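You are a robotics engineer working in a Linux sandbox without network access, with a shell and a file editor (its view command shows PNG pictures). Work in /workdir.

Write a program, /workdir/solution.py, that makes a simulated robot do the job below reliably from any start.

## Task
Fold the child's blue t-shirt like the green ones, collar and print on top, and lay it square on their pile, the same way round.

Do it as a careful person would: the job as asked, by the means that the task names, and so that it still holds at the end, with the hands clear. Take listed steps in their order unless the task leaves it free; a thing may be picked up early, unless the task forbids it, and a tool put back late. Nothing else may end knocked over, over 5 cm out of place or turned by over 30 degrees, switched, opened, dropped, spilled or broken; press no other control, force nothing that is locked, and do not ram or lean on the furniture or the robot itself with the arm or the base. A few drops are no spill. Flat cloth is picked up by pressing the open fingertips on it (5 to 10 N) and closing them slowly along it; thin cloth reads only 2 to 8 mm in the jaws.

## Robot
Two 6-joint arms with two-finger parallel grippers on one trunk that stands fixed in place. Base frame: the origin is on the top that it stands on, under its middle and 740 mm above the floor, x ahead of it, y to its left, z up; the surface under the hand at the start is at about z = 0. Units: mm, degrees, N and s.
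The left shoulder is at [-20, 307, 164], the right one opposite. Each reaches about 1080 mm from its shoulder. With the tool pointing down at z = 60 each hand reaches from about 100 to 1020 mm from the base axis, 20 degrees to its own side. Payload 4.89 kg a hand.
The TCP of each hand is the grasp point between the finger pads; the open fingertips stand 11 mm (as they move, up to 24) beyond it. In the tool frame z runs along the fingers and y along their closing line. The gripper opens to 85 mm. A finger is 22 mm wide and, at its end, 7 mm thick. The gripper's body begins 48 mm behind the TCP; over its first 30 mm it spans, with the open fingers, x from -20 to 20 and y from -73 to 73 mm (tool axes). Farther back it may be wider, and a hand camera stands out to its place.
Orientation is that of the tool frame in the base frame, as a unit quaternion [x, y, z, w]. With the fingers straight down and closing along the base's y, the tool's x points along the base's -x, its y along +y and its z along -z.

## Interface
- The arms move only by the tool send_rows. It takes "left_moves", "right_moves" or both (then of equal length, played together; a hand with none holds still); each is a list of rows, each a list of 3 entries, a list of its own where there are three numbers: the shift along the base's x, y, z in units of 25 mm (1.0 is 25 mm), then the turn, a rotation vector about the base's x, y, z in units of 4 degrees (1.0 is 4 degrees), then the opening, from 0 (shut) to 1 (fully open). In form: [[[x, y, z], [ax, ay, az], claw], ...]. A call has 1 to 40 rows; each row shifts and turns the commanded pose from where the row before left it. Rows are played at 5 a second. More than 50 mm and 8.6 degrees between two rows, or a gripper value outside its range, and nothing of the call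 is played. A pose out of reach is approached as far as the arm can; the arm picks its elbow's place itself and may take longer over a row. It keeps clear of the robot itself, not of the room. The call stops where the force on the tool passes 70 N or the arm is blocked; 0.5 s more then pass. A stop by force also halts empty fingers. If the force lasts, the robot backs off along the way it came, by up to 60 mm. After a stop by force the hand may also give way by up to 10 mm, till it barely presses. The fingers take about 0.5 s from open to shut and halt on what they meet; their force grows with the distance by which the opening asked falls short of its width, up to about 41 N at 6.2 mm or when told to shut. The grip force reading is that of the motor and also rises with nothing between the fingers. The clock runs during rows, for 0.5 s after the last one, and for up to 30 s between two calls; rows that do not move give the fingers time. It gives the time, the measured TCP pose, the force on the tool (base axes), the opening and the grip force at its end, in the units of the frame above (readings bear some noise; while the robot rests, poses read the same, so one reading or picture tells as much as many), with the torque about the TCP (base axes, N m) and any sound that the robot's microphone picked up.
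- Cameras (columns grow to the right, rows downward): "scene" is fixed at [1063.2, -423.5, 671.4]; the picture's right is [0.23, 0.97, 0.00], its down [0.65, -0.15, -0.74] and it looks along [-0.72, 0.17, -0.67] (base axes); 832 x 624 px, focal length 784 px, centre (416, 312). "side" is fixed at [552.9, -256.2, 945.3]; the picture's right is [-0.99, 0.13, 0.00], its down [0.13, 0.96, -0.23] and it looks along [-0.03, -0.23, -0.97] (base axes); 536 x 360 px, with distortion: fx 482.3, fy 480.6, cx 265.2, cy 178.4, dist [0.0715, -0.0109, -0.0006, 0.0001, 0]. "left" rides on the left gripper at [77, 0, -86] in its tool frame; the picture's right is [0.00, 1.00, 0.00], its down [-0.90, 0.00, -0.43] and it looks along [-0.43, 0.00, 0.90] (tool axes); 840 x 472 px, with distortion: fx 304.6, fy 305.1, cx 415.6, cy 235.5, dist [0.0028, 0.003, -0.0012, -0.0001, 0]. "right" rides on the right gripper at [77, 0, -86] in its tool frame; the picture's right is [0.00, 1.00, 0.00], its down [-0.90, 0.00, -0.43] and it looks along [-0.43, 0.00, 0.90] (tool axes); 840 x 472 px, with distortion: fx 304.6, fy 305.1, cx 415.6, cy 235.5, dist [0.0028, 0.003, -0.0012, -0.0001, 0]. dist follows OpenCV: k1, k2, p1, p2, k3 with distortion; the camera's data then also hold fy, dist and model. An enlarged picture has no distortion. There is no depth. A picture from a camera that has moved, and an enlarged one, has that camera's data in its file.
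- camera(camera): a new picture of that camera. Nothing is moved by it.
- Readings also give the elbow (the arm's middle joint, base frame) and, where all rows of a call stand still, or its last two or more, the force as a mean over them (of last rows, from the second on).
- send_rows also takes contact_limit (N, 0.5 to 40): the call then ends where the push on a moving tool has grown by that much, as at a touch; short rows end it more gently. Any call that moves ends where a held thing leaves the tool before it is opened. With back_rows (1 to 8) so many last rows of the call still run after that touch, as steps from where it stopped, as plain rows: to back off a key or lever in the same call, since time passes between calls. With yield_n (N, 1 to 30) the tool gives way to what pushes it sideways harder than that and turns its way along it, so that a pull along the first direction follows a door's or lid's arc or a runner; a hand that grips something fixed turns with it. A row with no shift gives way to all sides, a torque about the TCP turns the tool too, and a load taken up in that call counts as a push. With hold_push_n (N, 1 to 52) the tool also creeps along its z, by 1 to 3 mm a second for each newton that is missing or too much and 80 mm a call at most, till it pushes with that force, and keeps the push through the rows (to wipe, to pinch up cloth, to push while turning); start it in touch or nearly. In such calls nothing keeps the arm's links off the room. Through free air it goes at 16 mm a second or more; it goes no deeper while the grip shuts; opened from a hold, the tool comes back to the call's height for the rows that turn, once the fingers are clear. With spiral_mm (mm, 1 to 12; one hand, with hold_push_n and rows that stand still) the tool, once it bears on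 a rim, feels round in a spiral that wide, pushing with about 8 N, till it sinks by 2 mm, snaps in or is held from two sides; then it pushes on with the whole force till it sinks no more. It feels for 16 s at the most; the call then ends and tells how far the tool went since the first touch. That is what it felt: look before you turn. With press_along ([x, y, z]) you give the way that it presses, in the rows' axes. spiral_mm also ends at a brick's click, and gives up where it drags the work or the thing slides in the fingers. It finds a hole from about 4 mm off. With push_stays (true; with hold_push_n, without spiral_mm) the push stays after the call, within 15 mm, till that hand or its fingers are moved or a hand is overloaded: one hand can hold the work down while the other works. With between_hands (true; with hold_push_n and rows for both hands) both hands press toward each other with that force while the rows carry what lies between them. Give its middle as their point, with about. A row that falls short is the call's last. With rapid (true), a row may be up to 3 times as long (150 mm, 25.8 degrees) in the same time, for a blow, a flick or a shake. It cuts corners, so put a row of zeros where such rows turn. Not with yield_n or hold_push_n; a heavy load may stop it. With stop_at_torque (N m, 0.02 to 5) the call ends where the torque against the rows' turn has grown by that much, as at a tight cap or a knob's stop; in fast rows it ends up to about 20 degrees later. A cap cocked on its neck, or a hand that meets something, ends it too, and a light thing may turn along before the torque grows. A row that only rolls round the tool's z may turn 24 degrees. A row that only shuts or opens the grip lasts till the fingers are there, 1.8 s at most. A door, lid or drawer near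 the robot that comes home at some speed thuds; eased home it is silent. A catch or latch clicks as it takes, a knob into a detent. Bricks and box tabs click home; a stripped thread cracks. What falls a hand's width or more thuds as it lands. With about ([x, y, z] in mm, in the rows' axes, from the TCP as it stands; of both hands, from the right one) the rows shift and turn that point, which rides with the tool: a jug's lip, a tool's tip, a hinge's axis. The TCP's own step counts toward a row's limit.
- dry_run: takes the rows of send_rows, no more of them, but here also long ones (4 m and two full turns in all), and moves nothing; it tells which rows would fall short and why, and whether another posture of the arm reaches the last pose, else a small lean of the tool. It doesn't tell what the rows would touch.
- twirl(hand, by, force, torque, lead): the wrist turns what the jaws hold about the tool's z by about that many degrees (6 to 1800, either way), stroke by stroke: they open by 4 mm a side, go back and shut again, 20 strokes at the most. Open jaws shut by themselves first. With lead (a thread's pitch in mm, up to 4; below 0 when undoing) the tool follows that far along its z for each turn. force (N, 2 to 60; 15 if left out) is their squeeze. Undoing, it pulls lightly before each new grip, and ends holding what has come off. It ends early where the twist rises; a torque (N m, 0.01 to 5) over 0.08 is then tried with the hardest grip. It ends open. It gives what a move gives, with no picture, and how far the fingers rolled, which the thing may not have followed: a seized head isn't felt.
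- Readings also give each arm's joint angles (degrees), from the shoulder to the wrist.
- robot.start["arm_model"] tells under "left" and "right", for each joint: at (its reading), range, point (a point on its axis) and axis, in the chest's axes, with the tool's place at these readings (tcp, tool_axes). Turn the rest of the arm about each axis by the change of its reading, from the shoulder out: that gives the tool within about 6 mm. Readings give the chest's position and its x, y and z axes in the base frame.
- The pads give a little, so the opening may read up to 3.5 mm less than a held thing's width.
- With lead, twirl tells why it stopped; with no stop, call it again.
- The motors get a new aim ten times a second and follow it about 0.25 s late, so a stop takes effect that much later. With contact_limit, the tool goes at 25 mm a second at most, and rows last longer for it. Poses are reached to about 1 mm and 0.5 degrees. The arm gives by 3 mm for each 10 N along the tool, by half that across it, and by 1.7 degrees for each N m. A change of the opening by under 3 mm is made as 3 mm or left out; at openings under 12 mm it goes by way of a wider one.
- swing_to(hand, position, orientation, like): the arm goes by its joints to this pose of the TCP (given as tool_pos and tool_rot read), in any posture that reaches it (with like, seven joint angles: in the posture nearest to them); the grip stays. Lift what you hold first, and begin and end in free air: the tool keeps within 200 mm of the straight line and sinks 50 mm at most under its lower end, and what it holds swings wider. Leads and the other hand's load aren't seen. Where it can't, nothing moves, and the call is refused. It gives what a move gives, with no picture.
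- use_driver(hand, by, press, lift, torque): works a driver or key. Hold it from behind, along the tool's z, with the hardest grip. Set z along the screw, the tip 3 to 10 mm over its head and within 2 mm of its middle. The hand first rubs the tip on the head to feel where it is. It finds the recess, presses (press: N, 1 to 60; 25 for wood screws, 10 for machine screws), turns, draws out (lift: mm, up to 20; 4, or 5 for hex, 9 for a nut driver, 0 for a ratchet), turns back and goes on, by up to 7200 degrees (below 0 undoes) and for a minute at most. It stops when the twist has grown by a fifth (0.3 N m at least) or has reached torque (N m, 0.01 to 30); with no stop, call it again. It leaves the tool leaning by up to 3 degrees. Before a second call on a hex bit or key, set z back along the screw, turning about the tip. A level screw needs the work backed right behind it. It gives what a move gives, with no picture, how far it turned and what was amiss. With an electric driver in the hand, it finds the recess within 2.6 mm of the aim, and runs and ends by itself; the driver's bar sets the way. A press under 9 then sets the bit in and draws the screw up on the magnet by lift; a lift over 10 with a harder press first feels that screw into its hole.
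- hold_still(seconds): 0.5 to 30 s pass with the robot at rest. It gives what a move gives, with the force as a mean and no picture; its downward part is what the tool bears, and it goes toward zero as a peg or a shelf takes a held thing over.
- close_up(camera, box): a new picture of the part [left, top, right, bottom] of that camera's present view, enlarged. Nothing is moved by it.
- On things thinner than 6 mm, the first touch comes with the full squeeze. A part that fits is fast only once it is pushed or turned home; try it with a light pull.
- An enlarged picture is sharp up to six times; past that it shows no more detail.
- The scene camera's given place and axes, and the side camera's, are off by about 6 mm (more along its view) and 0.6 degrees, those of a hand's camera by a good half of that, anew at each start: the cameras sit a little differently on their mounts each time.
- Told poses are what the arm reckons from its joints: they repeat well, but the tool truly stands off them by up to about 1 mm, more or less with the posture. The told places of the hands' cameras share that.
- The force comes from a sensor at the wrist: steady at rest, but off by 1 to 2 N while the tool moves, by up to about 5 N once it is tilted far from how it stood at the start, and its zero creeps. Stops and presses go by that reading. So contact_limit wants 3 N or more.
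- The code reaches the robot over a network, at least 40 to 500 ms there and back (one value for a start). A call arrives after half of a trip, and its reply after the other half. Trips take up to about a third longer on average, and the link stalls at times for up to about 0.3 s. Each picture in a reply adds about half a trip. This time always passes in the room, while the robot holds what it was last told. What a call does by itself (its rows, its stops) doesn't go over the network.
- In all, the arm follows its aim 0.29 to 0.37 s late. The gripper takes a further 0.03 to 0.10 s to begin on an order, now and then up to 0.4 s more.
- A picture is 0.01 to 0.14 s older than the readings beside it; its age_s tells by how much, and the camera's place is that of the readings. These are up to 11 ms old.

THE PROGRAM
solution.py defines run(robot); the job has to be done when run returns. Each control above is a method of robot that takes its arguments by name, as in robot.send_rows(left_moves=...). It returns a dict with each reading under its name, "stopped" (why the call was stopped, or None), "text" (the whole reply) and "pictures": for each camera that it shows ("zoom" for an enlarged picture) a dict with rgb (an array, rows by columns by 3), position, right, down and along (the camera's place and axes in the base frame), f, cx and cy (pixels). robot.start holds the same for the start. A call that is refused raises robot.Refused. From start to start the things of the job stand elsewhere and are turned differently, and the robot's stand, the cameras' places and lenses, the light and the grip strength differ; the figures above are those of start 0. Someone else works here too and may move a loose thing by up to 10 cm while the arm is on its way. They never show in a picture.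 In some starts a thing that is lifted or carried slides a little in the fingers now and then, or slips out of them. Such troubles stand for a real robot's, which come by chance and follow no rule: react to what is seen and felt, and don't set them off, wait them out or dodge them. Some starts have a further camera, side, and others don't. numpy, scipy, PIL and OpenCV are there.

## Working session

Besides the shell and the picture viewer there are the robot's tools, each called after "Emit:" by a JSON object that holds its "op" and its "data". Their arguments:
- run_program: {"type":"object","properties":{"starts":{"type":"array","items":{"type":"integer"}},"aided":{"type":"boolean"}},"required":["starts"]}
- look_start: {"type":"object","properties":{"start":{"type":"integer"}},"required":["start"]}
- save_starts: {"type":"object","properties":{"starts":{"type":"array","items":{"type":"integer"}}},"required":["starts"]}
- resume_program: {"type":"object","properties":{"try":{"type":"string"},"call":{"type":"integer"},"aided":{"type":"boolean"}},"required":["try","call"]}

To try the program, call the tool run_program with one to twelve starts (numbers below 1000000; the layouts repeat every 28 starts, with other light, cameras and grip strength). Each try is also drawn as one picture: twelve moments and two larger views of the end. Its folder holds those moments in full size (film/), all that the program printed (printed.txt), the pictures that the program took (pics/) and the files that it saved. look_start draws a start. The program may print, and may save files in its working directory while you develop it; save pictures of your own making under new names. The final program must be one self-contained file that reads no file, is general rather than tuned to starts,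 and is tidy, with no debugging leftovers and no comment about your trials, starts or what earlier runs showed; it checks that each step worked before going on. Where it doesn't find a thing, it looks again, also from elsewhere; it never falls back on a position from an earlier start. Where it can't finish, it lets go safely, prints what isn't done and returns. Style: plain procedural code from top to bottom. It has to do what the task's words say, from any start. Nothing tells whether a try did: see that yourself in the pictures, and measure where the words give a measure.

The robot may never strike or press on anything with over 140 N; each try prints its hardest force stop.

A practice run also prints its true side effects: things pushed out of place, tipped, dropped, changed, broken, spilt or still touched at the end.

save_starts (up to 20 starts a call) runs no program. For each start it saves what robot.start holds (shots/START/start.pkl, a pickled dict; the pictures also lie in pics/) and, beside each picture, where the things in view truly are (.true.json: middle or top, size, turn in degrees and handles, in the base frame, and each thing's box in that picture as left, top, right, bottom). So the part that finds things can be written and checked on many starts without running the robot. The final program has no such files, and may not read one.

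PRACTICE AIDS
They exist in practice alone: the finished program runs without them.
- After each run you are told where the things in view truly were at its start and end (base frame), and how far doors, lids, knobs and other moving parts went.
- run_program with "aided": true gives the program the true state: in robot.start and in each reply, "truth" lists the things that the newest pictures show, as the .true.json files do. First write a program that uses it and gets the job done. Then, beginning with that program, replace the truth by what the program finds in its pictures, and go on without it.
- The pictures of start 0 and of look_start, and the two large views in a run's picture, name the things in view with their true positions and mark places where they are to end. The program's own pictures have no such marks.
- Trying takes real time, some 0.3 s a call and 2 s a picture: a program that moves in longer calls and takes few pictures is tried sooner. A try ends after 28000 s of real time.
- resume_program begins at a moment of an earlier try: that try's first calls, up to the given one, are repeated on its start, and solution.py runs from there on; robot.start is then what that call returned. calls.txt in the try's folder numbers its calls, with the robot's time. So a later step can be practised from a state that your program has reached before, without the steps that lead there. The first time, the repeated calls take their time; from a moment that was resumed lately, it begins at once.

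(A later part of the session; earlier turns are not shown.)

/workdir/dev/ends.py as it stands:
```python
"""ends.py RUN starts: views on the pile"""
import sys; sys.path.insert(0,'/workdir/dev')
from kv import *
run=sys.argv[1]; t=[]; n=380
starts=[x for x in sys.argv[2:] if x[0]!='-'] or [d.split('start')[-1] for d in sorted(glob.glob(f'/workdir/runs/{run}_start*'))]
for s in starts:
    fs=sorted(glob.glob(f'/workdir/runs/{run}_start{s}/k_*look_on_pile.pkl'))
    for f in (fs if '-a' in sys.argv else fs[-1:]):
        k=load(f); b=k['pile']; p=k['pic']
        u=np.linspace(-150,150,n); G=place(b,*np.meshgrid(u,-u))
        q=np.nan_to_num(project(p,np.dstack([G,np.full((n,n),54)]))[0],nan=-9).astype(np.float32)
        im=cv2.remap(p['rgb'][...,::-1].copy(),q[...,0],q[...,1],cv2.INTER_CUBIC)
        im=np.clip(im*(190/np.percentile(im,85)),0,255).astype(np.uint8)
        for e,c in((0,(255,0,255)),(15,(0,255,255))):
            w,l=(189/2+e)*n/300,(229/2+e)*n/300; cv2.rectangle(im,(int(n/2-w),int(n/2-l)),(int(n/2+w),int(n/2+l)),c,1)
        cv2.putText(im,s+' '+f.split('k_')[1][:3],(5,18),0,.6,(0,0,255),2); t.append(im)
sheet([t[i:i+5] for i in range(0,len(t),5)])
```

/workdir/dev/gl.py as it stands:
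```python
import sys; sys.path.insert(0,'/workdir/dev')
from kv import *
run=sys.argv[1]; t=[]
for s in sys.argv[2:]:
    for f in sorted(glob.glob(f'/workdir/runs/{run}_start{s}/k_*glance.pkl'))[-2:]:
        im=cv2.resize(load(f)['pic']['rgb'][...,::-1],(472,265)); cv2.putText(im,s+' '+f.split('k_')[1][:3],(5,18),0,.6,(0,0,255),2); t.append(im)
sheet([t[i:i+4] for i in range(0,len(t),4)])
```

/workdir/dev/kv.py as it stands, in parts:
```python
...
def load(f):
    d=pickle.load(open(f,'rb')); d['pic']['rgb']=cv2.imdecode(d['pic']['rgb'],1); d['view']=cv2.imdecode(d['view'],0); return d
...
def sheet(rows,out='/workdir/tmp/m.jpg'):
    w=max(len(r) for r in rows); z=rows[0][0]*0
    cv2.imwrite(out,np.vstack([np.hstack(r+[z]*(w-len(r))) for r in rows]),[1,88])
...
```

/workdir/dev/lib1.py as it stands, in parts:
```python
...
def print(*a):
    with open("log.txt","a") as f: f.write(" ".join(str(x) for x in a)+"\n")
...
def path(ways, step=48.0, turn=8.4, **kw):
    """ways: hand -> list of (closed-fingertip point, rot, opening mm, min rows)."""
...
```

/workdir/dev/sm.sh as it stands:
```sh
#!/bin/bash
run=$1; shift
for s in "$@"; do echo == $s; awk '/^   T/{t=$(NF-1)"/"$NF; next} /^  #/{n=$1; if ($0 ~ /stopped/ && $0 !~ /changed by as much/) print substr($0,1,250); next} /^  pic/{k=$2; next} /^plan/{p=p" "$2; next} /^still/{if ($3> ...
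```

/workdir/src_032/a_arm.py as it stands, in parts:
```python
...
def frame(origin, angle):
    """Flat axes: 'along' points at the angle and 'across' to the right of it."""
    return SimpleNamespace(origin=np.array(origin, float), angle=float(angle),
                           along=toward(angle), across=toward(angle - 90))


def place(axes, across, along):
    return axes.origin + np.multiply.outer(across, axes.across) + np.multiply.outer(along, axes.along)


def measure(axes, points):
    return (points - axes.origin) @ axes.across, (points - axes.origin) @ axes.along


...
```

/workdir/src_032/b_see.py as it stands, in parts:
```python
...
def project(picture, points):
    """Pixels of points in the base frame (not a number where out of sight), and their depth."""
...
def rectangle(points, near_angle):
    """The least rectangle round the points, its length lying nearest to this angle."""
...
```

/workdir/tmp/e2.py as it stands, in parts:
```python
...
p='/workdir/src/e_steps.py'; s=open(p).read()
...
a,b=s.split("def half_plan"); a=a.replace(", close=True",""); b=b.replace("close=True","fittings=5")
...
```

Emit:
{"op": "run_program", "data": {"starts": [1122,1120,1121,1123,1127,1131,1134,1139,1144,1135,1143,1145], "aided": true}}

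```text
start 1122: the program ran to its end; ended at 289 s after 108 calls; force stops 0; side effects: tee pile was pushed out of place; picture: runs/032_start1122/film.png
truly, at the start (base frame, mm): blue t-shirt middle [356.0, 7.0, 21.0], its own corners (two of the hem, then the upper outer ends) [[320.0, -14.0, 3.0], [325.0, -37.0, 2.0], [428.0, -57.0, 1.0], [219.0, 4.0, 2.0]], the middle of its top edge [324.0, 44.0, 1.0], 28% lying open
truly, at the end (base frame, mm): blue t-shirt middle [126.0, -225.0, 57.0], its own corners (two of the hem, then the upper outer ends) [[18.0, -237.0, 28.0], [89.0, -153.0, 46.0], [56.0, -227.0, 57.0], [158.0, -147.0, 43.0]], the middle of its top edge [27.0, -169.0, 22.0], 26% lying open

start 1120: the program ran to its end; ended at 273 s after 94 calls; force stops 0; side effects: none; picture: runs/032_start1120/film.png
truly, at the start (base frame, mm): blue t-shirt middle [636.0, -438.0, 21.0], its own corners (two of the hem, then the upper outer ends) [[596.0, -450.0, 3.0], [595.0, -474.0, 2.0], [690.0, -519.0, 1.0], [502.0, -408.0, 2.0]], the middle of its top edge [614.0, -395.0, 1.0], 28% lying open; folded green t-shirt middle [406.0, -599.0, 31.0], turned 66.0 degrees; folded green t-shirt middle [394.0, -600.0, 10.0], turned 64.0 degrees
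truly, at the end (base frame, mm): blue t-shirt middle [415.0, -609.0, 59.0], its own corners (two of the hem, then the upper outer ends) [[314.0, -626.0, 58.0], [339.0, -550.0, 47.0], [364.0, -621.0, 77.0], [411.0, -568.0, 53.0]], the middle of its top edge [341.0, -578.0, 45.0], 26% lying open; folded green t-shirt middle [406.0, -599.0, 31.0], turned 66.0 degrees; folded green t-shirt middle [394.0, -600.0, 10.0], turned 64.0 degrees

start 1121: the program ran to its end; ended at 278 s after 116 calls; force stops 0; side effects: none; picture: runs/032_start1121/film.png
truly, at the start (base frame, mm): blue t-shirt middle [541.0, -264.0, 21.0], its own corners (two of the hem, then the upper outer ends) [[501.0, -276.0, 3.0], [501.0, -301.0, 2.0], [597.0, -342.0, 1.0], [406.0, -237.0, 2.0]], the middle of its top edge [517.0, -220.0, 1.0], 29% lying open; folded green t-shirt middle [302.0, -490.0, 31.0], turned 20.0 degrees; folded green t-shirt middle [293.0, -487.0, 10.0], turned 17.0 degrees
truly, at the end (base frame, mm): blue t-shirt middle [296.0, -499.0, 57.0], its own corners (two of the hem, then the upper outer ends) [[202.0, -439.0, 47.0], [319.0, -412.0, 50.0], [351.0, -450.0, 65.0], [245.0, -503.0, 51.0]], the middle of its top edge [253.0, -392.0, 43.0], 28% lying open; folded green t-shirt middle [302.0, -490.0, 31.0], turned 20.0 degrees; folded green t-shirt middle [293.0, -487.0, 10.0], turned 17.0 degrees
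Not done: the shirt does not lie square on the pile.

start 1123: the program ran to its end; ended at 247 s after 94 calls; force stops 0; side effects: none; picture: runs/032_start1123/film.png
truly, at the start (base frame, mm): blue t-shirt middle [595.0, -360.0, 21.0], its own corners (two of the hem, then the upper outer ends) [[565.0, -389.0, 3.0], [575.0, -411.0, 2.0], [680.0, -408.0, 1.0], [462.0, -394.0, 2.0]], the middle of its top edge [555.0, -332.0, 1.0], 28% lying open; folded green t-shirt middle [364.0, -450.0, 31.0], turned 55.0 degrees; folded green t-shirt middle [348.0, -450.0, 10.0], turned 53.0 degrees
truly, at the end (base frame, mm): blue t-shirt middle [368.0, -455.0, 57.0], its own corners (two of the hem, then the upper outer ends) [[274.0, -454.0, 49.0], [330.0, -397.0, 49.0], [303.0, -460.0, 69.0], [354.0, -399.0, 53.0]], the middle of its top edge [268.0, -379.0, 39.0], 29% lying open; folded green t-shirt middle [364.0, -450.0, 31.0], turned 55.0 degrees; folded green t-shirt middle [348.0, -450.0, 10.0], turned 53.0 degrees

start 1127: the program ran to its end; ended at 242 s after 92 calls; force stops 0; side effects: none; picture: runs/032_start1127/film.png
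truly, at the start (base frame, mm): blue t-shirt middle [674.0, -366.0, 21.0], its own corners (two of the hem, then the upper outer ends) [[648.0, -399.0, 3.0], [661.0, -419.0, 2.0], [764.0, -400.0, 1.0], [547.0, -420.0, 2.0]], the middle of its top edge [630.0, -344.0, 1.0], 29% lying open; folded green t-shirt middle [434.0, -579.0, 31.0], turned 69.0 degrees; folded green t-shirt middle [424.0, -578.0, 10.0], turned 66.0 degrees
truly, at the end (base frame, mm): blue t-shirt middle [443.0, -582.0, 62.0], its own corners (two of the hem, then the upper outer ends) [[378.0, -569.0, 44.0], [402.0, -529.0, 59.0], [444.0, -617.0, 80.0], [409.0, -557.0, 60.0]], the middle of its top edge [343.0, -546.0, 49.0], 26% lying open; folded green t-shirt middle [434.0, -579.0, 31.0], turned 69.0 degrees; folded green t-shirt middle [424.0, -578.0, 10.0], turned 66.0 degrees

start 1131: the program ran to its end; ended at 267 s after 101 calls; force stops 0; side effects: none; picture: runs/032_start1131/film.png
truly, at the start (base frame, mm): blue t-shirt middle [550.0, -327.0, 21.0], its own corners (two of the hem, then the upper outer ends) [[514.0, -346.0, 3.0], [518.0, -370.0, 2.0], [620.0, -393.0, 1.0], [413.0, -326.0, 2.0]], the middle of its top edge [519.0, -289.0, 1.0], 28% lying open; folded green t-shirt middle [316.0, -507.0, 31.0], turned 64.0 degrees; folded green t-shirt middle [303.0, -508.0, 10.0], turned 62.0 degrees
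truly, at the end (base frame, mm): blue t-shirt middle [327.0, -515.0, 57.0], its own corners (two of the hem, then the upper outer ends) [[213.0, -541.0, 46.0], [284.0, -470.0, 53.0], [266.0, -534.0, 63.0], [317.0, -473.0, 71.0]], the middle of its top edge [223.0, -459.0, 43.0], 28% lying open; folded green t-shirt middle [316.0, -507.0, 31.0], turned 64.0 degrees; folded green t-shirt middle [303.0, -508.0, 10.0], turned 62.0 degrees

start 1134: the program ran to its end; ended at 279 s after 106 calls; force stops 0; side effects: none; picture: runs/032_start1134/film.png
truly, at the start (base frame, mm): blue t-shirt middle [698.0, -389.0, 21.0], its own corners (two of the hem, then the upper outer ends) [[671.0, -421.0, 3.0], [684.0, -442.0, 2.0], [788.0, -425.0, 1.0], [570.0, -439.0, 2.0]], the middle of its top edge [655.0, -365.0, 1.0], 28% lying open; folded green t-shirt middle [415.0, -653.0, 31.0], turned 48.0 degrees; folded green t-shirt middle [403.0, -649.0, 10.0], turned 46.0 degrees
truly, at the end (base frame, mm): blue t-shirt middle [417.0, -664.0, 60.0], its own corners (two of the hem, then the upper outer ends) [[356.0, -654.0, 47.0], [376.0, -609.0, 43.0], [340.0, -662.0, 58.0], [411.0, -612.0, 58.0]], the middle of its top edge [338.0, -583.0, 46.0], 28% lying open; folded green t-shirt middle [415.0, -653.0, 31.0], turned 48.0 degrees; folded green t-shirt middle [403.0, -649.0, 10.0], turned 46.0 degrees

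start 1139: the program ran to its end; ended at 219 s after 101 calls; force stops 0; side effects: none; picture: runs/032_start1139/film.png
truly, at the start (base frame, mm): blue t-shirt middle [523.0, -207.0, 21.0], its own corners (two of the hem, then the upper outer ends) [[494.0, -237.0, 3.0], [505.0, -258.0, 2.0], [610.0, -250.0, 1.0], [391.0, -246.0, 2.0]], the middle of its top edge [482.0, -180.0, 1.0], 28% lying open; folded green t-shirt middle [300.0, -518.0, 31.0], turned 47.0 degrees; folded green t-shirt middle [290.0, -514.0, 10.0], turned 44.0 degrees
truly, at the end (base frame, mm): blue t-shirt middle [299.0, -529.0, 56.0], its own corners (two of the hem, then the upper outer ends) [[185.0, -525.0, 45.0], [279.0, -454.0, 48.0], [234.0, -524.0, 58.0], [295.0, -485.0, 57.0]], the middle of its top edge [215.0, -436.0, 39.0], 30% lying open; folded green t-shirt middle [300.0, -518.0, 31.0], turned 47.0 degrees; folded green t-shirt middle [290.0, -514.0, 10.0], turned 44.0 degrees

start 1144: the program ran to its end; ended at 265 s after 102 calls; force stops 0; side effects: none; picture: runs/032_start1144/film.png
truly, at the start (base frame, mm): blue t-shirt middle [632.0, -283.0, 21.0], its own corners (two of the hem, then the upper outer ends) [[598.0, -307.0, 3.0], [604.0, -331.0, 2.0], [709.0, -342.0, 1.0], [495.0, -298.0, 2.0]], the middle of its top edge [596.0, -249.0, 1.0], 28% lying open; folded green t-shirt middle [326.0, -479.0, 31.0], turned 70.0 degrees; folded green t-shirt middle [317.0, -478.0, 10.0], turned 68.0 degrees
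truly, at the end (base frame, mm): blue t-shirt middle [329.0, -491.0, 57.0], its own corners (two of the hem, then the upper outer ends) [[233.0, -531.0, 46.0], [255.0, -443.0, 49.0], [271.0, -523.0, 64.0], [304.0, -444.0, 66.0]], the middle of its top edge [216.0, -451.0, 43.0], 28% lying open; folded green t-shirt middle [326.0, -479.0, 31.0], turned 70.0 degrees; folded green t-shirt middle [317.0, -478.0, 10.0], turned 68.0 degrees

start 1135: the program ran to its end; ended at 236 s after 106 calls; force stops 0; side effects: none; picture: runs/032_start1135/film.png
truly, at the start (base frame, mm): blue t-shirt middle [218.0, 187.0, 21.0], its own corners (two of the hem, then the upper outer ends) [[237.0, 150.0, 3.0], [261.0, 153.0, 2.0], [287.0, 254.0, 1.0], [212.0, 49.0, 2.0]], the middle of its top edge [179.0, 157.0, 1.0], 29% lying open; folded green t-shirt middle [366.0, -17.0, 31.0], turned 162.0 degrees; folded green t-shirt middle [365.0, -25.0, 10.0], turned 159.0 degrees
truly, at the end (base frame, mm): blue t-shirt middle [374.0, 0.0, 54.0], its own corners (two of the hem, then the upper outer ends) [[388.0, -115.0, 49.0], [306.0, -88.0, 48.0], [395.0, -29.0, 56.0], [322.0, 10.0, 51.0]], the middle of its top edge [332.0, -106.0, 43.0], 27% lying open

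start 1143: the program ran to its end; ended at 216 s after 104 calls; force stops 0; side effects: none; picture: runs/032_start1143/film.png
truly, at the start (base frame, mm): blue t-shirt middle [203.0, 180.0, 21.0], its own corners (two of the hem, then the upper outer ends) [[227.0, 146.0, 3.0], [250.0, 153.0, 2.0], [262.0, 257.0, 1.0], [216.0, 43.0, 2.0]], the middle of its top edge [169.0, 145.0, 1.0], 28% lying open; folded green t-shirt middle [451.0, -49.0, 31.0], turned 143.0 degrees; folded green t-shirt middle [450.0, -64.0, 10.0], turned 140.0 degrees
truly, at the end (base frame, mm): blue t-shirt middle [463.0, -42.0, 55.0], its own corners (two of the hem, then the upper outer ends) [[434.0, -140.0, 61.0], [370.0, -99.0, 53.0], [477.0, -102.0, 65.0], [399.0, -41.0, 55.0]], the middle of its top edge [398.0, -124.0, 52.0], 26% lying open

start 1145: the program ran to its end; ended at 221 s after 107 calls; force stops 0; side effects: none; picture: runs/032_start1145/film.png
truly, at the start (base frame, mm): blue t-shirt middle [172.0, 190.0, 21.0], its own corners (two of the hem, then the upper outer ends) [[180.0, 149.0, 3.0], [205.0, 146.0, 2.0], [256.0, 238.0, 1.0], [132.0, 58.0, 2.0]], the middle of its top edge [127.0, 170.0, 1.0], 29% lying open; folded green t-shirt middle [453.0, -33.0, 31.0], turned 134.0 degrees; folded green t-shirt middle [448.0, -42.0, 10.0], turned 131.0 degrees
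truly, at the end (base frame, mm): blue t-shirt middle [453.0, -31.0, 55.0], its own corners (two of the hem, then the upper outer ends) [[394.0, -119.0, 47.0], [361.0, -63.0, 54.0], [442.0, -96.0, 57.0], [398.0, -12.0, 58.0]], the middle of its top edge [373.0, -104.0, 43.0], 26% lying open
```

```bash
cd /workdir; export OMP_NUM_THREADS=1 OPENBLAS_NUM_THREADS=1; cat > dev/fin.py <<'E'
"""fin.py RUN: the last truth in the pile's frame"""
import sys; sys.path.insert(0,'/workdir/dev')
from kv import *
import re
run=sys.argv[1]
for d in sorted(glob.glob(f'/workdir/runs/{run}_start*')):
    L=open(d+'/log.txt').read().split('\n'); num=lambda l:[float(x) for x in re.findall(r'-?\d+\.?\d*',l)]
    pile=[num(l) for l in L if l.startswith('pile (')][-1]; ax=frame(pile[:2],pile[2]); s=int(d.split('start')[-1])
    i=max([k for k,l in enumerate(L) if l.startswith('packet')],default=None)
    if i is None: print(s,'no packet'); continue
    plan=next(l for l in L[i:] if l.startswith('plan')); hands=[l for l in L[i:] if re.match(r'  #.*w[1-9]\.\d',l)][0].count('off')
    out='%d L%d %dh %s pk %s'%(s,s%28,hands,plan.split()[1],[int(v) for v in num(L[i])[3:5]])
    T=[num(l) for l in L[i:] if l.startswith('   T')]
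    if T:
        t=T[-1]; P=np.array(t[:15]).reshape(5,3); a,b=measure(ax,P[:,:2])
        out+=' hem %s neck %s open %.2f top %d'%([(int(a[k]),int(b[k]),int(P[k,2])) for k in (0,1)],(int(a[4]),int(b[4])),t[15],t[16])
    out+=' pulls %d'%(sum(l.startswith('pulls') for l in L)-1)+' '+next((l[16:] for l in L if l.startswith('beyond the')),'')
    print(out)
E
python dev/fin.py 032; python dev/ends.py 032 -a
```

```text
1120 L0 1h -29 pk [183, 218] hem [(-60, 77, 58), (18, 86, 47)] neck (-6, 72) open 0.26 top 89 pulls 0 (-3.4 0.7 -2.8 0.9) 37100 1053
1121 L1 2h -3.5 pk [170, 218] hem [(-78, 77, 47), (40, 62, 50)] neck (-14, 104) open 0.28 top 79 pulls 0 (-9.0 16 3.2 -1.6) 38384 909
1122 L2 2h -2.5 pk [164, 221] hem [(-83, 60, 28), (26, 56, 46)] neck (-23, 95) open 0.26 top 83 pulls 0 (-15 11 -7.1 0.8) 33692 1031
1123 L3 2h 3.9 pk [183, 230] hem [(-51, 67, 49), (27, 54, 49)] neck (6, 115) open 0.29 top 77 pulls 0 (3.5 2.0 8.7 -0.6) 43388 1101
1127 L7 1h -5.0 pk [184, 223] hem [(-13, 54, 44), (32, 46, 59)] neck (-4, 95) open 0.26 top 91 pulls 0 (-0.2 -3.1 5.5 -2.1) 36932 1037
1131 L11 2h 7.6 pk [176, 217] hem [(-72, 81, 46), (21, 48, 53)] neck (5, 108) open 0.28 top 82 pulls 0 (3.6 2.6 2.9 0.0) 39120 984
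1134 L14 1h -315 pk [179, 231] hem [(-36, 43, 47), (9, 59, 43)] neck (2, 105) open 0.28 top 85 pulls 1 (-4.0 2.7 10 5.4) 39360 1092
1135 L15 2h 13 pk [177, 206] hem [(-51, 94, 49), (34, 93, 48)] neck (4, 102) open 0.27 top 78 pulls 0 (1.1 6.8 -12 -0.2) 36848 877
1139 L19 2h -1.4 pk [178, 221] hem [(-79, 79, 45), (37, 60, 48)] neck (5, 119) open 0.30 top 76 pulls 0 (-0.4 11 7.2 -6.6) 40368 951
1143 L23 2h 15 pk [170, 214] hem [(-41, 85, 61), (34, 92, 53)] neck (-3, 95) open 0.26 top 72 pulls 0 (-2.3 3.7 -10 0.2) 36920 979
1144 L24 2h 8.1 pk [178, 216] hem [(-76, 70, 46), (13, 79, 49)] neck (-7, 113) open 0.28 top 80 pulls 0 (-8.2 10 11 -3.0) 37904 994
1145 L25 2h 12 pk [168, 207] hem [(-24, 102, 47), (38, 88, 54)] neck (0, 107) open 0.26 top 77 pulls 0 (3.5 -8.0 0.4 -10) 35636 944
```

View /workdir/tmp/m.jpg

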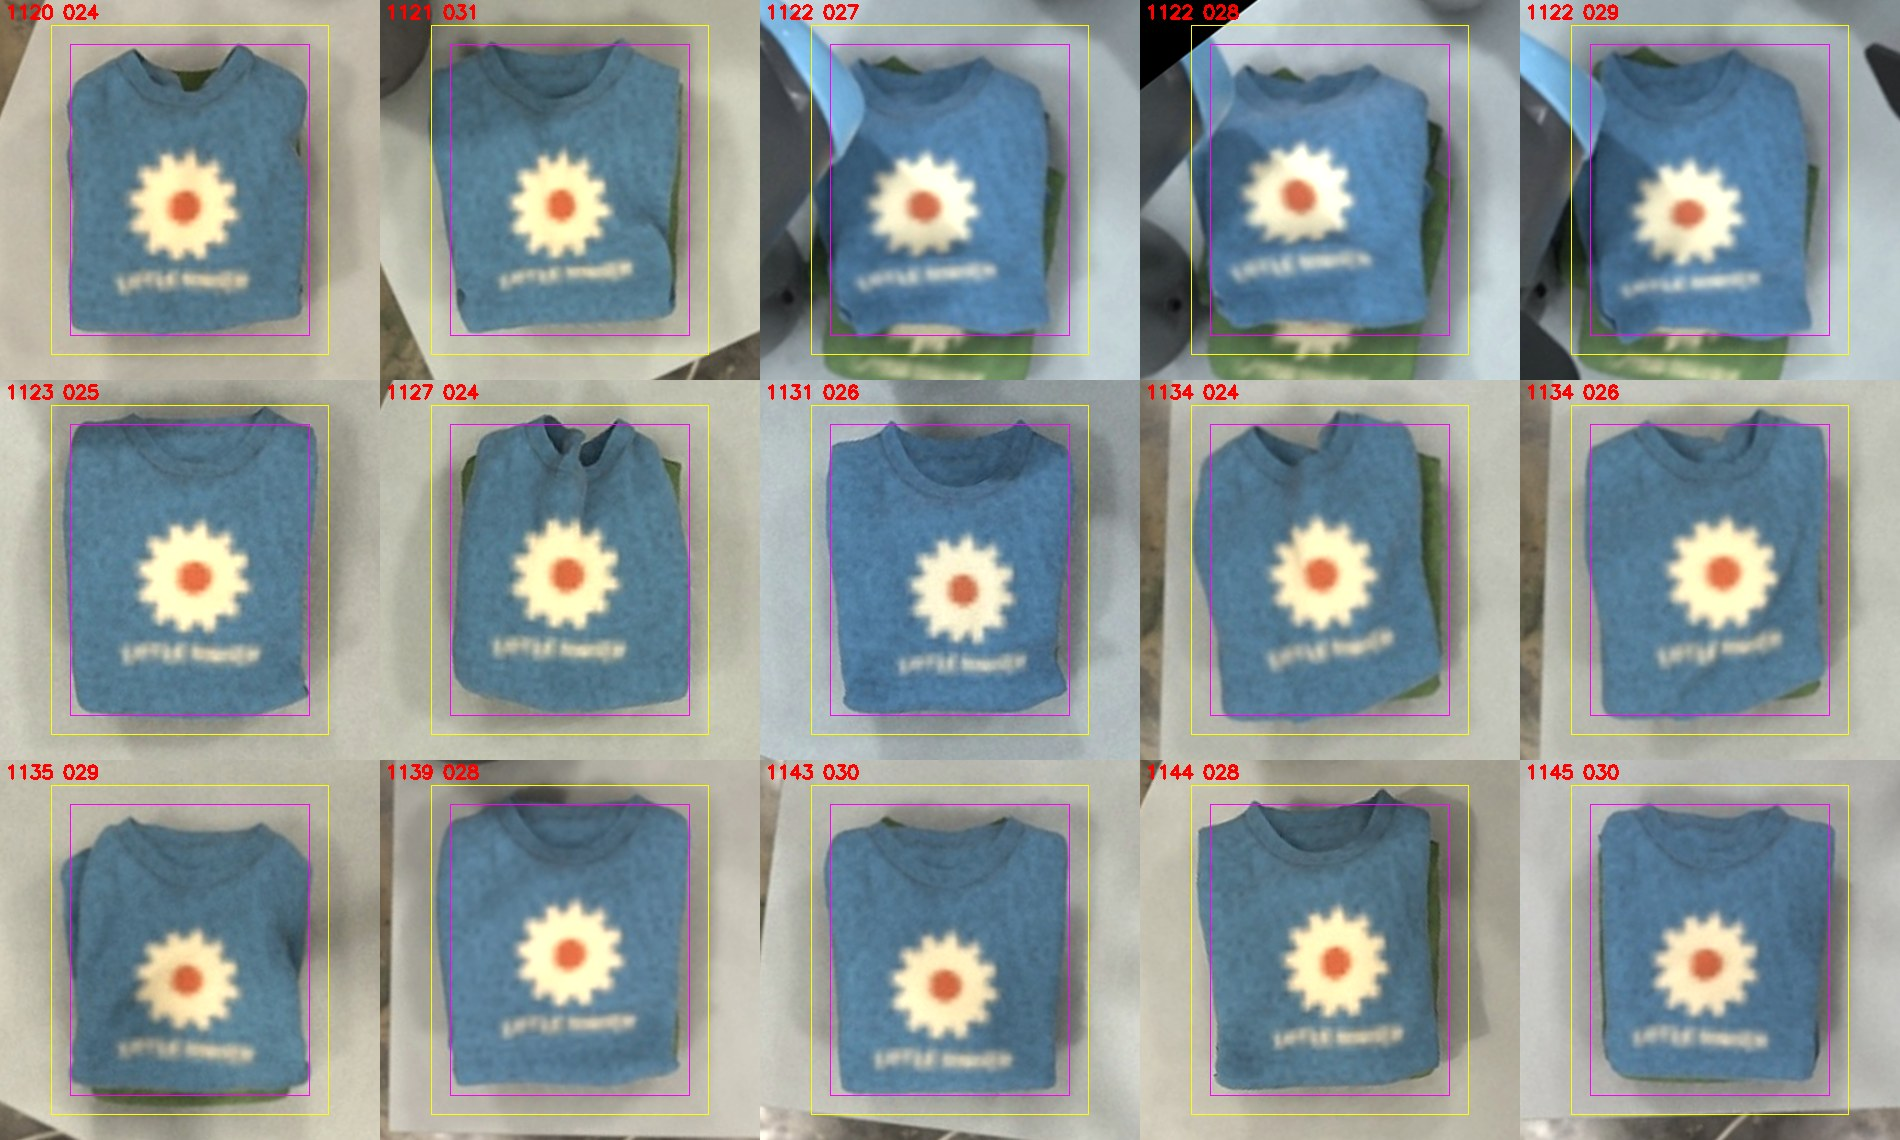

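```bash
cd /workdir; bash dev/sm.sh 032 1122; awk '/^packet/{c=1} c' runs/032_start1122/log.txt | cut -c1-220; OMP_NUM_THREADS=1 python dev/gl.py 032 1122; cp tmp/m.jpg tmp/g.jpg;  OMP_NUM_THREADS=1 python dev/kv.py 032 1122 -n380
```

```text
== 1122
table (-142 384) 45 1620 702   [k3 #4 0.28/67 ]
pile (117 -209) 142 186 228   [k6 #11 0.28/67 ]
site (217 249) -60 32 False 175   [k7 #16 0.28/67 plans 15]
hem (321 114) -64 297 1.0 -15   [k10 #30 0.62/37 ]
hem (217 255) -58 310 1.0 -2.5   [k13 #44 0.92/25 plans 15]
spread (217 255) -57 413 (390 394) -232 237 137916   [k13 #44 0.92/25 ]
beyond -1 81   [k13 #44 0.92/25 ]
beyond -1 136   [k13 #44 0.92/25 ]
body (221 258) -58   [k16 #58 0.74/26 plans 14]
beyond -1 5.3   [k16 #58 0.74/26 ]
beyond -1 3.7   [k16 #58 0.74/26 ]
beyond 1 79   [k16 #58 0.74/26 ]
beyond 1 141   [k16 #58 0.74/26 ]
body (210 254) -56   [k19 #71 0.46/33 plans 14]
beyond 1 -10   [k19 #71 0.46/33 ]
beyond 1 -31   [k19 #71 0.46/33 ]
strip (211 265) -54 423   [k19 #71 0.46/33 ]
strip (331 98) -55 209   [k22 #83 0.24/37 plans -3.9]
packet (328 102) -54 164 221 -54 175 33660   [k22 #83 0.24/37 ]
pile now ((140 -238) 133 204 272)   [k26 #97 0.09/317 plans -2.5]
pulls (0.0 6.0 8.4 9.4) -4.0   [k29 #106 0.26/83 ]
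beyond the pile (-15 11 -7.1 0.8) 33692 1031   [k29 #106 0.26/83 ]
packet (328 102) -54 164 221 -54 175 33660
plan -2.5 (left (382 123 10 36 -4.9 -3.6 40) (223 -221 61 23 -29 -14 0.0)) (right (292 57 10 36 20 15 40) (155 -309 61 47 -57 3.6 0.0))
  #85 t=239.5 real 28 (l (437 33 349) w75.5 F (0.5 -0.9 1.4) off1) (r (283 52 104) w39.4 F (0.0 -0.9 -0.9) off2) 
  #86 t=242.1 real 6 (l (384 126 103) w40.1 F (0.3 0.7 0.2) off1) (r (283 51 104) w39.4 F (-0.1 -0.8 -0.8) off1) 
dry every row is in reach
  #88 t=243.8 real 3 (l (384 126 103) w40.1 F (0.2 -0.1 0.3) off2) (r (284 52 104) w39.4 F (-0.1 -0.2 -0.9) off1) 
   T ((439 -54 7.0) (459 -36 6.0) (366 -35 8.0) (455 75 20) (425 -79 2.0)) 0.24 37
  pic 23 still_there left
still left 0.0 23804
   T ((439 -54 7.0) (459 -36 6.0) (366 -35 8.0) (455 75 20) (425 -79 2.0)) 0.24 37
  pic 24 still_there right
still right 0.0 25272
dry every row is in reach
  #92 t=246.1 real 11 (l (384 126 34) w40.1 F (-0.7 -0.4 2.2) off1) (r (284 52 34) w39.4 F (-0.1 -0.5 0.6) off1) 
  #93 t=247.5 real 26 (l (384 126 32) w40.5 F (-1.2 -0.5 4.8) off1) (r (283 52 32) w40.1 F (1.0 0.2 5.8) off0) 
  #94 t=249.1 real 27 (l (384 126 31) w40.5 F (-0.6 -0.1 6.3) off0) (r (283 52 32) w40.1 F (0.7 -0.9 6.9) off0) 
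  #95 t=251.6 real 59 (l (384 126 32) w7.5 F (-1.0 -1.1 6.4) off0) (r (283 51 33) w7.1 F (0.7 0.8 5.5) off0) 
  #96 t=260.4 real 161 (l (146 -55 314) w7.5 F (0.1 -1.3 -0.3) off0) (r (70 -149 313) w6.5 F (1.4 1.3 -0.5) off1) 
  #97 t=262.6 real 42 (l (57 -82 311) w7.5 F (-1.2 -2.2 -0.5) off1) (r (-19 -176 314) w6.5 F (1.8 1.9 0.6) off1) 
   T ((-22 -186 109) (13 -100 130) (-24 -158 167) (70 -83 196) (-19 -131 93)) 0.09 317
  pic 25 glance left
   T ((-25 -184 109) (11 -99 130) (-27 -156 168) (70 -83 195) (-22 -129 94)) 0.09 317
  pic 26 glance right
pile now ((140 -238) 133 204 272)
  #100 t=268.8 real 126 (l (229 -213 81) w7.5 F (-2.2 -4.8 0.6) off1) (r (174 -310 73) w6.5 F (1.9 4.6 4.7) off1) 
  #101 t=271.1 real 44 (l (244 -205 167) w24.5 F (-0.2 -2.2 0.7) off0) (r (201 -312 148) w24.5 F (0.1 0.5 3.1) off2) 
  #102 t=276.4 real 41 (l (400 468 324) w85.3 F (0.3 -0.1 0.0) off1) (r (190 -210 401) w85.3 F (0.8 0.5 1.3) off2) 
   T ((18 -237 28) (89 -153 46) (56 -227 57) (158 -147 43) (27 -169 22)) 0.26 83
  pic 27 look_on_pile right
  #104 t=278.8 real 4 (l (401 468 324) w85.3 F (0.6 0.2 0.0) off1) (r (350 -210 400) w85.3 F (0.3 0.0 1.0) off1) 
   T ((18 -237 28) (89 -153 46) (56 -227 57) (158 -147 43) (27 -169 22)) 0.26 83
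  pic 28 look_on_pile right
  #106 t=281.8 real 4 (l (401 468 324) w85.3 F (0.2 -0.2 -0.3) off1) (r (60 -210 400) w85.3 F (0.6 0.3 1.5) off1) 
   T ((18 -237 28) (89 -153 46) (56 -227 57) (158 -147 43) (27 -169 22)) 0.26 83
  pic 29 look_on_pile right
pulls (0.0 6.0 8.4 9.4) -4.0
beyond the pile (-15 11 -7.1 0.8) 33692 1031
  #108 t=289.2 real 37 (l (401 468 324) w85.3 F (0.5 0.3 0.0) off1) (r (-22 -884 442) w85.3 F (0.3 -0.3 0.0) off2) 
```

View /workdir/runs/032_start1122/film.png

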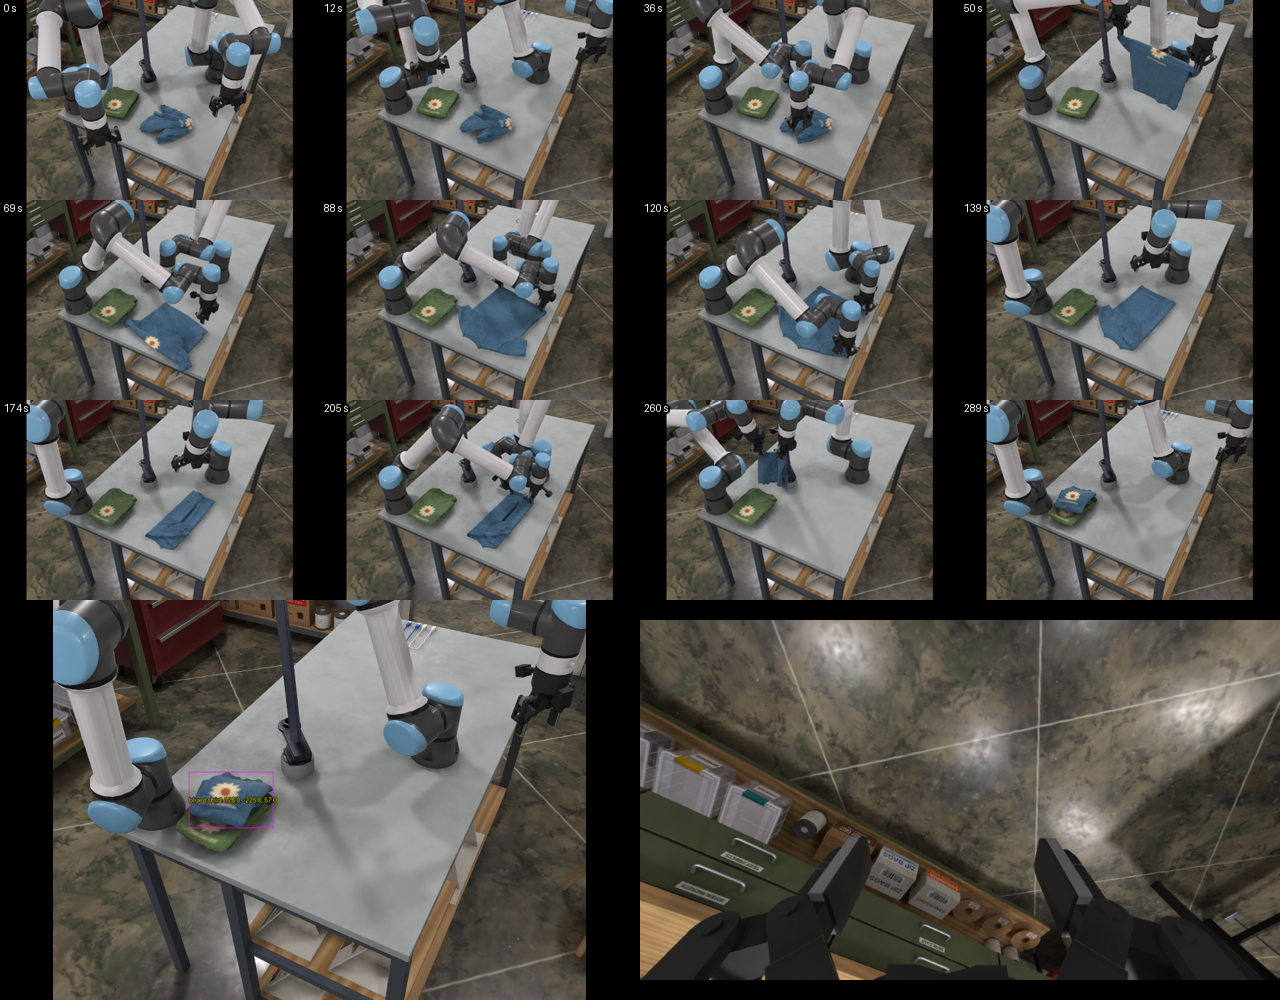

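```bash
cd /workdir; export OMP_NUM_THREADS=1; cat > dev/pl.py <<'E'
import sys; sys.path.insert(0,'/workdir/dev')
from kv import *
t=[];n=270
for f in sorted(glob.glob(f'/workdir/runs/{sys.argv[1]}_start{sys.argv[2]}/k_*.pkl'))[4:]:
    k=load(f); b=k['pile'] or load(sorted(glob.glob(f'/workdir/runs/{sys.argv[1]}_start{sys.argv[2]}/k_*.pkl'))[-1])['pile']; p=k['pic']
    u=np.linspace(-220,220,n); G=place(b,*np.meshgrid(u,-u))
    q=np.nan_to_num(project(p,np.dstack([G,np.full((n,n),38)]))[0],nan=-9).astype(np.float32)
    im=cv2.remap(p['rgb'][...,::-1].copy(),q[...,0],q[...,1],1)
    w,l=189/2*n/440,229/2*n/440; cv2.rectangle(im,(int(n/2-w),int(n/2-l)),(int(n/2+w),int(n/2+l)),(255,0,255),1)
    cv2.putText(im,f.split('k_')[1][:-4],(5,18),0,.5,(0,0,255),1); t.append(im)
sheet([t[i:i+7] for i in range(0,len(t),7)])
E
python dev/pl.py 032 1122; awk '/^site/{c=1} /^spread/{c=0} c' runs/032_start1122/log.txt | grep -E "#|plan" | cut -c1-200
```

```text
  #18 t=34.9 real 2 (l (430 -63 102) w45.2 F (0.9 0.2 0.8) off1) (r (215 26 102) w43.5 F (0.1 0.0 0.8) off1) 
  #22 t=37.4 real 5 (l (430 -64 32) w45.2 F (0.5 0.8 0.5) off1) (r (216 27 32) w43.9 F (0.1 0.1 0.7) off1) 
  #23 t=38.7 real 11 (l (430 -64 26) w45.6 F (0.2 1.0 3.4) off1) (r (215 27 27) w43.9 F (0.2 0.5 2.7) off1) 
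  #24 t=40.3 real 14 (l (430 -64 25) w45.6 F (-0.8 1.2 7.4) off0) (r (216 27 26) w43.9 F (-0.3 -0.1 5.9) off0) 
  #25 t=42.9 real 29 (l (430 -63 28) w4.4 F (1.5 1.3 8.4) off0) (r (216 27 28) w3.1 F (-0.1 1.3 8.1) off0) 
  #26 t=47.1 real 52 (l (414 248 389) w4.1 F (0.3 0.6 0.3) off1) (r (120 76 388) w3.1 F (0.2 -0.1 0.0) off1) 
  #27 t=50.2 real 33 (l (457 273 389) w4.1 F (-1.1 -0.2 -0.1) off2) (r (78 52 388) w3.1 F (2.0 1.2 0.0) off1) stopped in row 7 (left hand): the force on the tool changed by as much as was asked; the c
  #28 t=53.9 real 51 (l (609 0.7 36) w4.1 F (-1.3 0.8 0.5) off0) (r (240 -209 42) w2.7 F (12 20 12) off0) 
  #29 t=57.2 real 39 (l (609 0.9 126) w36.0 F (-0.2 0.3 0.0) off1) (r (236 -215 126) w36.0 F (0.1 -0.1 0.0) off4) 
  #30 t=62.2 real 9 (l (401 467 324) w83.3 F (0.1 0.0 0.3) off1) (r (435 -3.8 402) w83.3 F (-0.2 0.4 1.1) off1) 
plan 15 (right (442 162 4.0 26 0.0 0.0 28) (348 312 8.0 30 0.0 0.0 0.0)) (left (210 47 4.0 26 0.0 0.0 28) (97 168 8.0 30 2.2 3.3 0.0))
  #32 t=69.4 real 9 (l (210 47 98) w27.5 F (0.0 0.2 0.2) off1) (r (441 161 98) w27.5 F (0.1 0.1 0.2) off1) 
  #36 t=71.9 real 5 (l (210 46 28) w27.5 F (-0.2 1.2 0.7) off1) (r (442 161 27) w27.5 F (0.0 0.1 1.0) off1) 
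  #37 t=73.3 real 13 (l (210 46 25) w27.9 F (-0.1 1.2 6.1) off1) (r (442 162 26) w27.5 F (-0.9 -0.5 6.5) off1) 
  #38 t=79.5 real 73 (l (210 46 26) w2.7 F (-0.5 0.0 7.5) off0) (r (442 161 27) w3.7 F (0.7 -1.1 6.6) off0) 
  #39 t=81.8 real 28 (l (281 -115 273) w2.4 F (-0.3 1.2 -0.1) off1) (r (500 10 273) w3.1 F (0.0 0.3 0.1) off0) 
  #40 t=83.8 real 17 (l (262 -125 272) w2.4 F (2.9 1.5 0.6) off2) (r (518 21 272) w3.1 F (-2.2 -1.5 0.3) off2) stopped in row 4 (right hand): the force on the tool changed by as much as was asked; the
  #41 t=87.8 real 35 (l (98 167 33) w2.4 F (1.0 1.1 0.3) off0) (r (346 311 32) w3.7 F (-1.3 -1.2 0.3) off0) 
  #42 t=90.0 real 19 (l (96 165 123) w36.7 F (0.2 0.6 -0.2) off2) (r (346 311 123) w36.4 F (0.2 0.3 0.0) off1) 
  #43 t=99.4 real 12 (l (330 52 356) w76.2 F (0.5 0.2 0.9) off1) (r (276 -907 388) w75.1 F (0.1 -0.2 0.3) off1) 
  #44 t=102.3 real 4 (l (406 50 402) w85.3 F (0.0 0.0 0.1) off2) (r (-20 -882 445) w84.7 F (0.4 -0.1 0.2) off2) 
```

View /workdir/tmp/m.jpg

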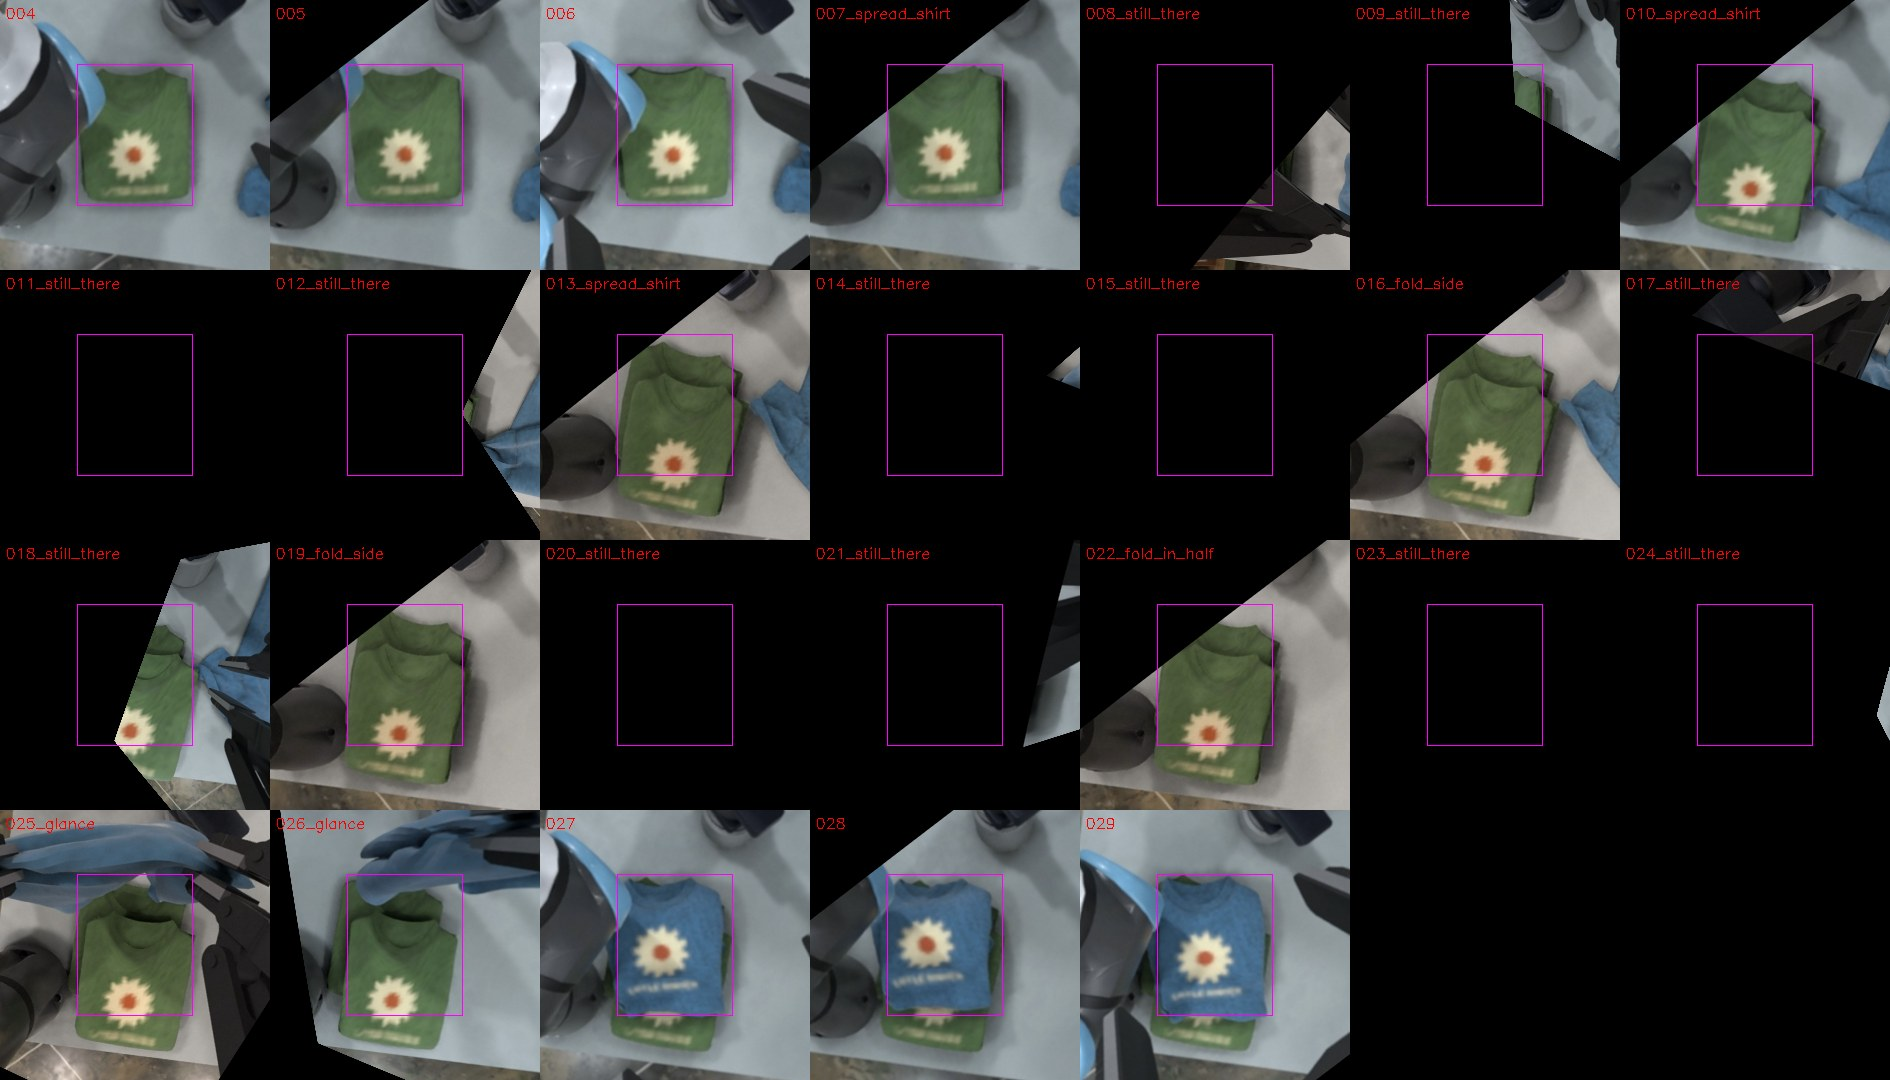

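```bash
cd /workdir; export OMP_NUM_THREADS=1; python dev/sf.py 032 1122 1135 1145 1143 1121 1127; cp tmp/m.jpg tmp/g.jpg; python dev/st.py 032 1122 1135 1145 1143 1121 1127 1134 1120
```

```text
(no output)
```

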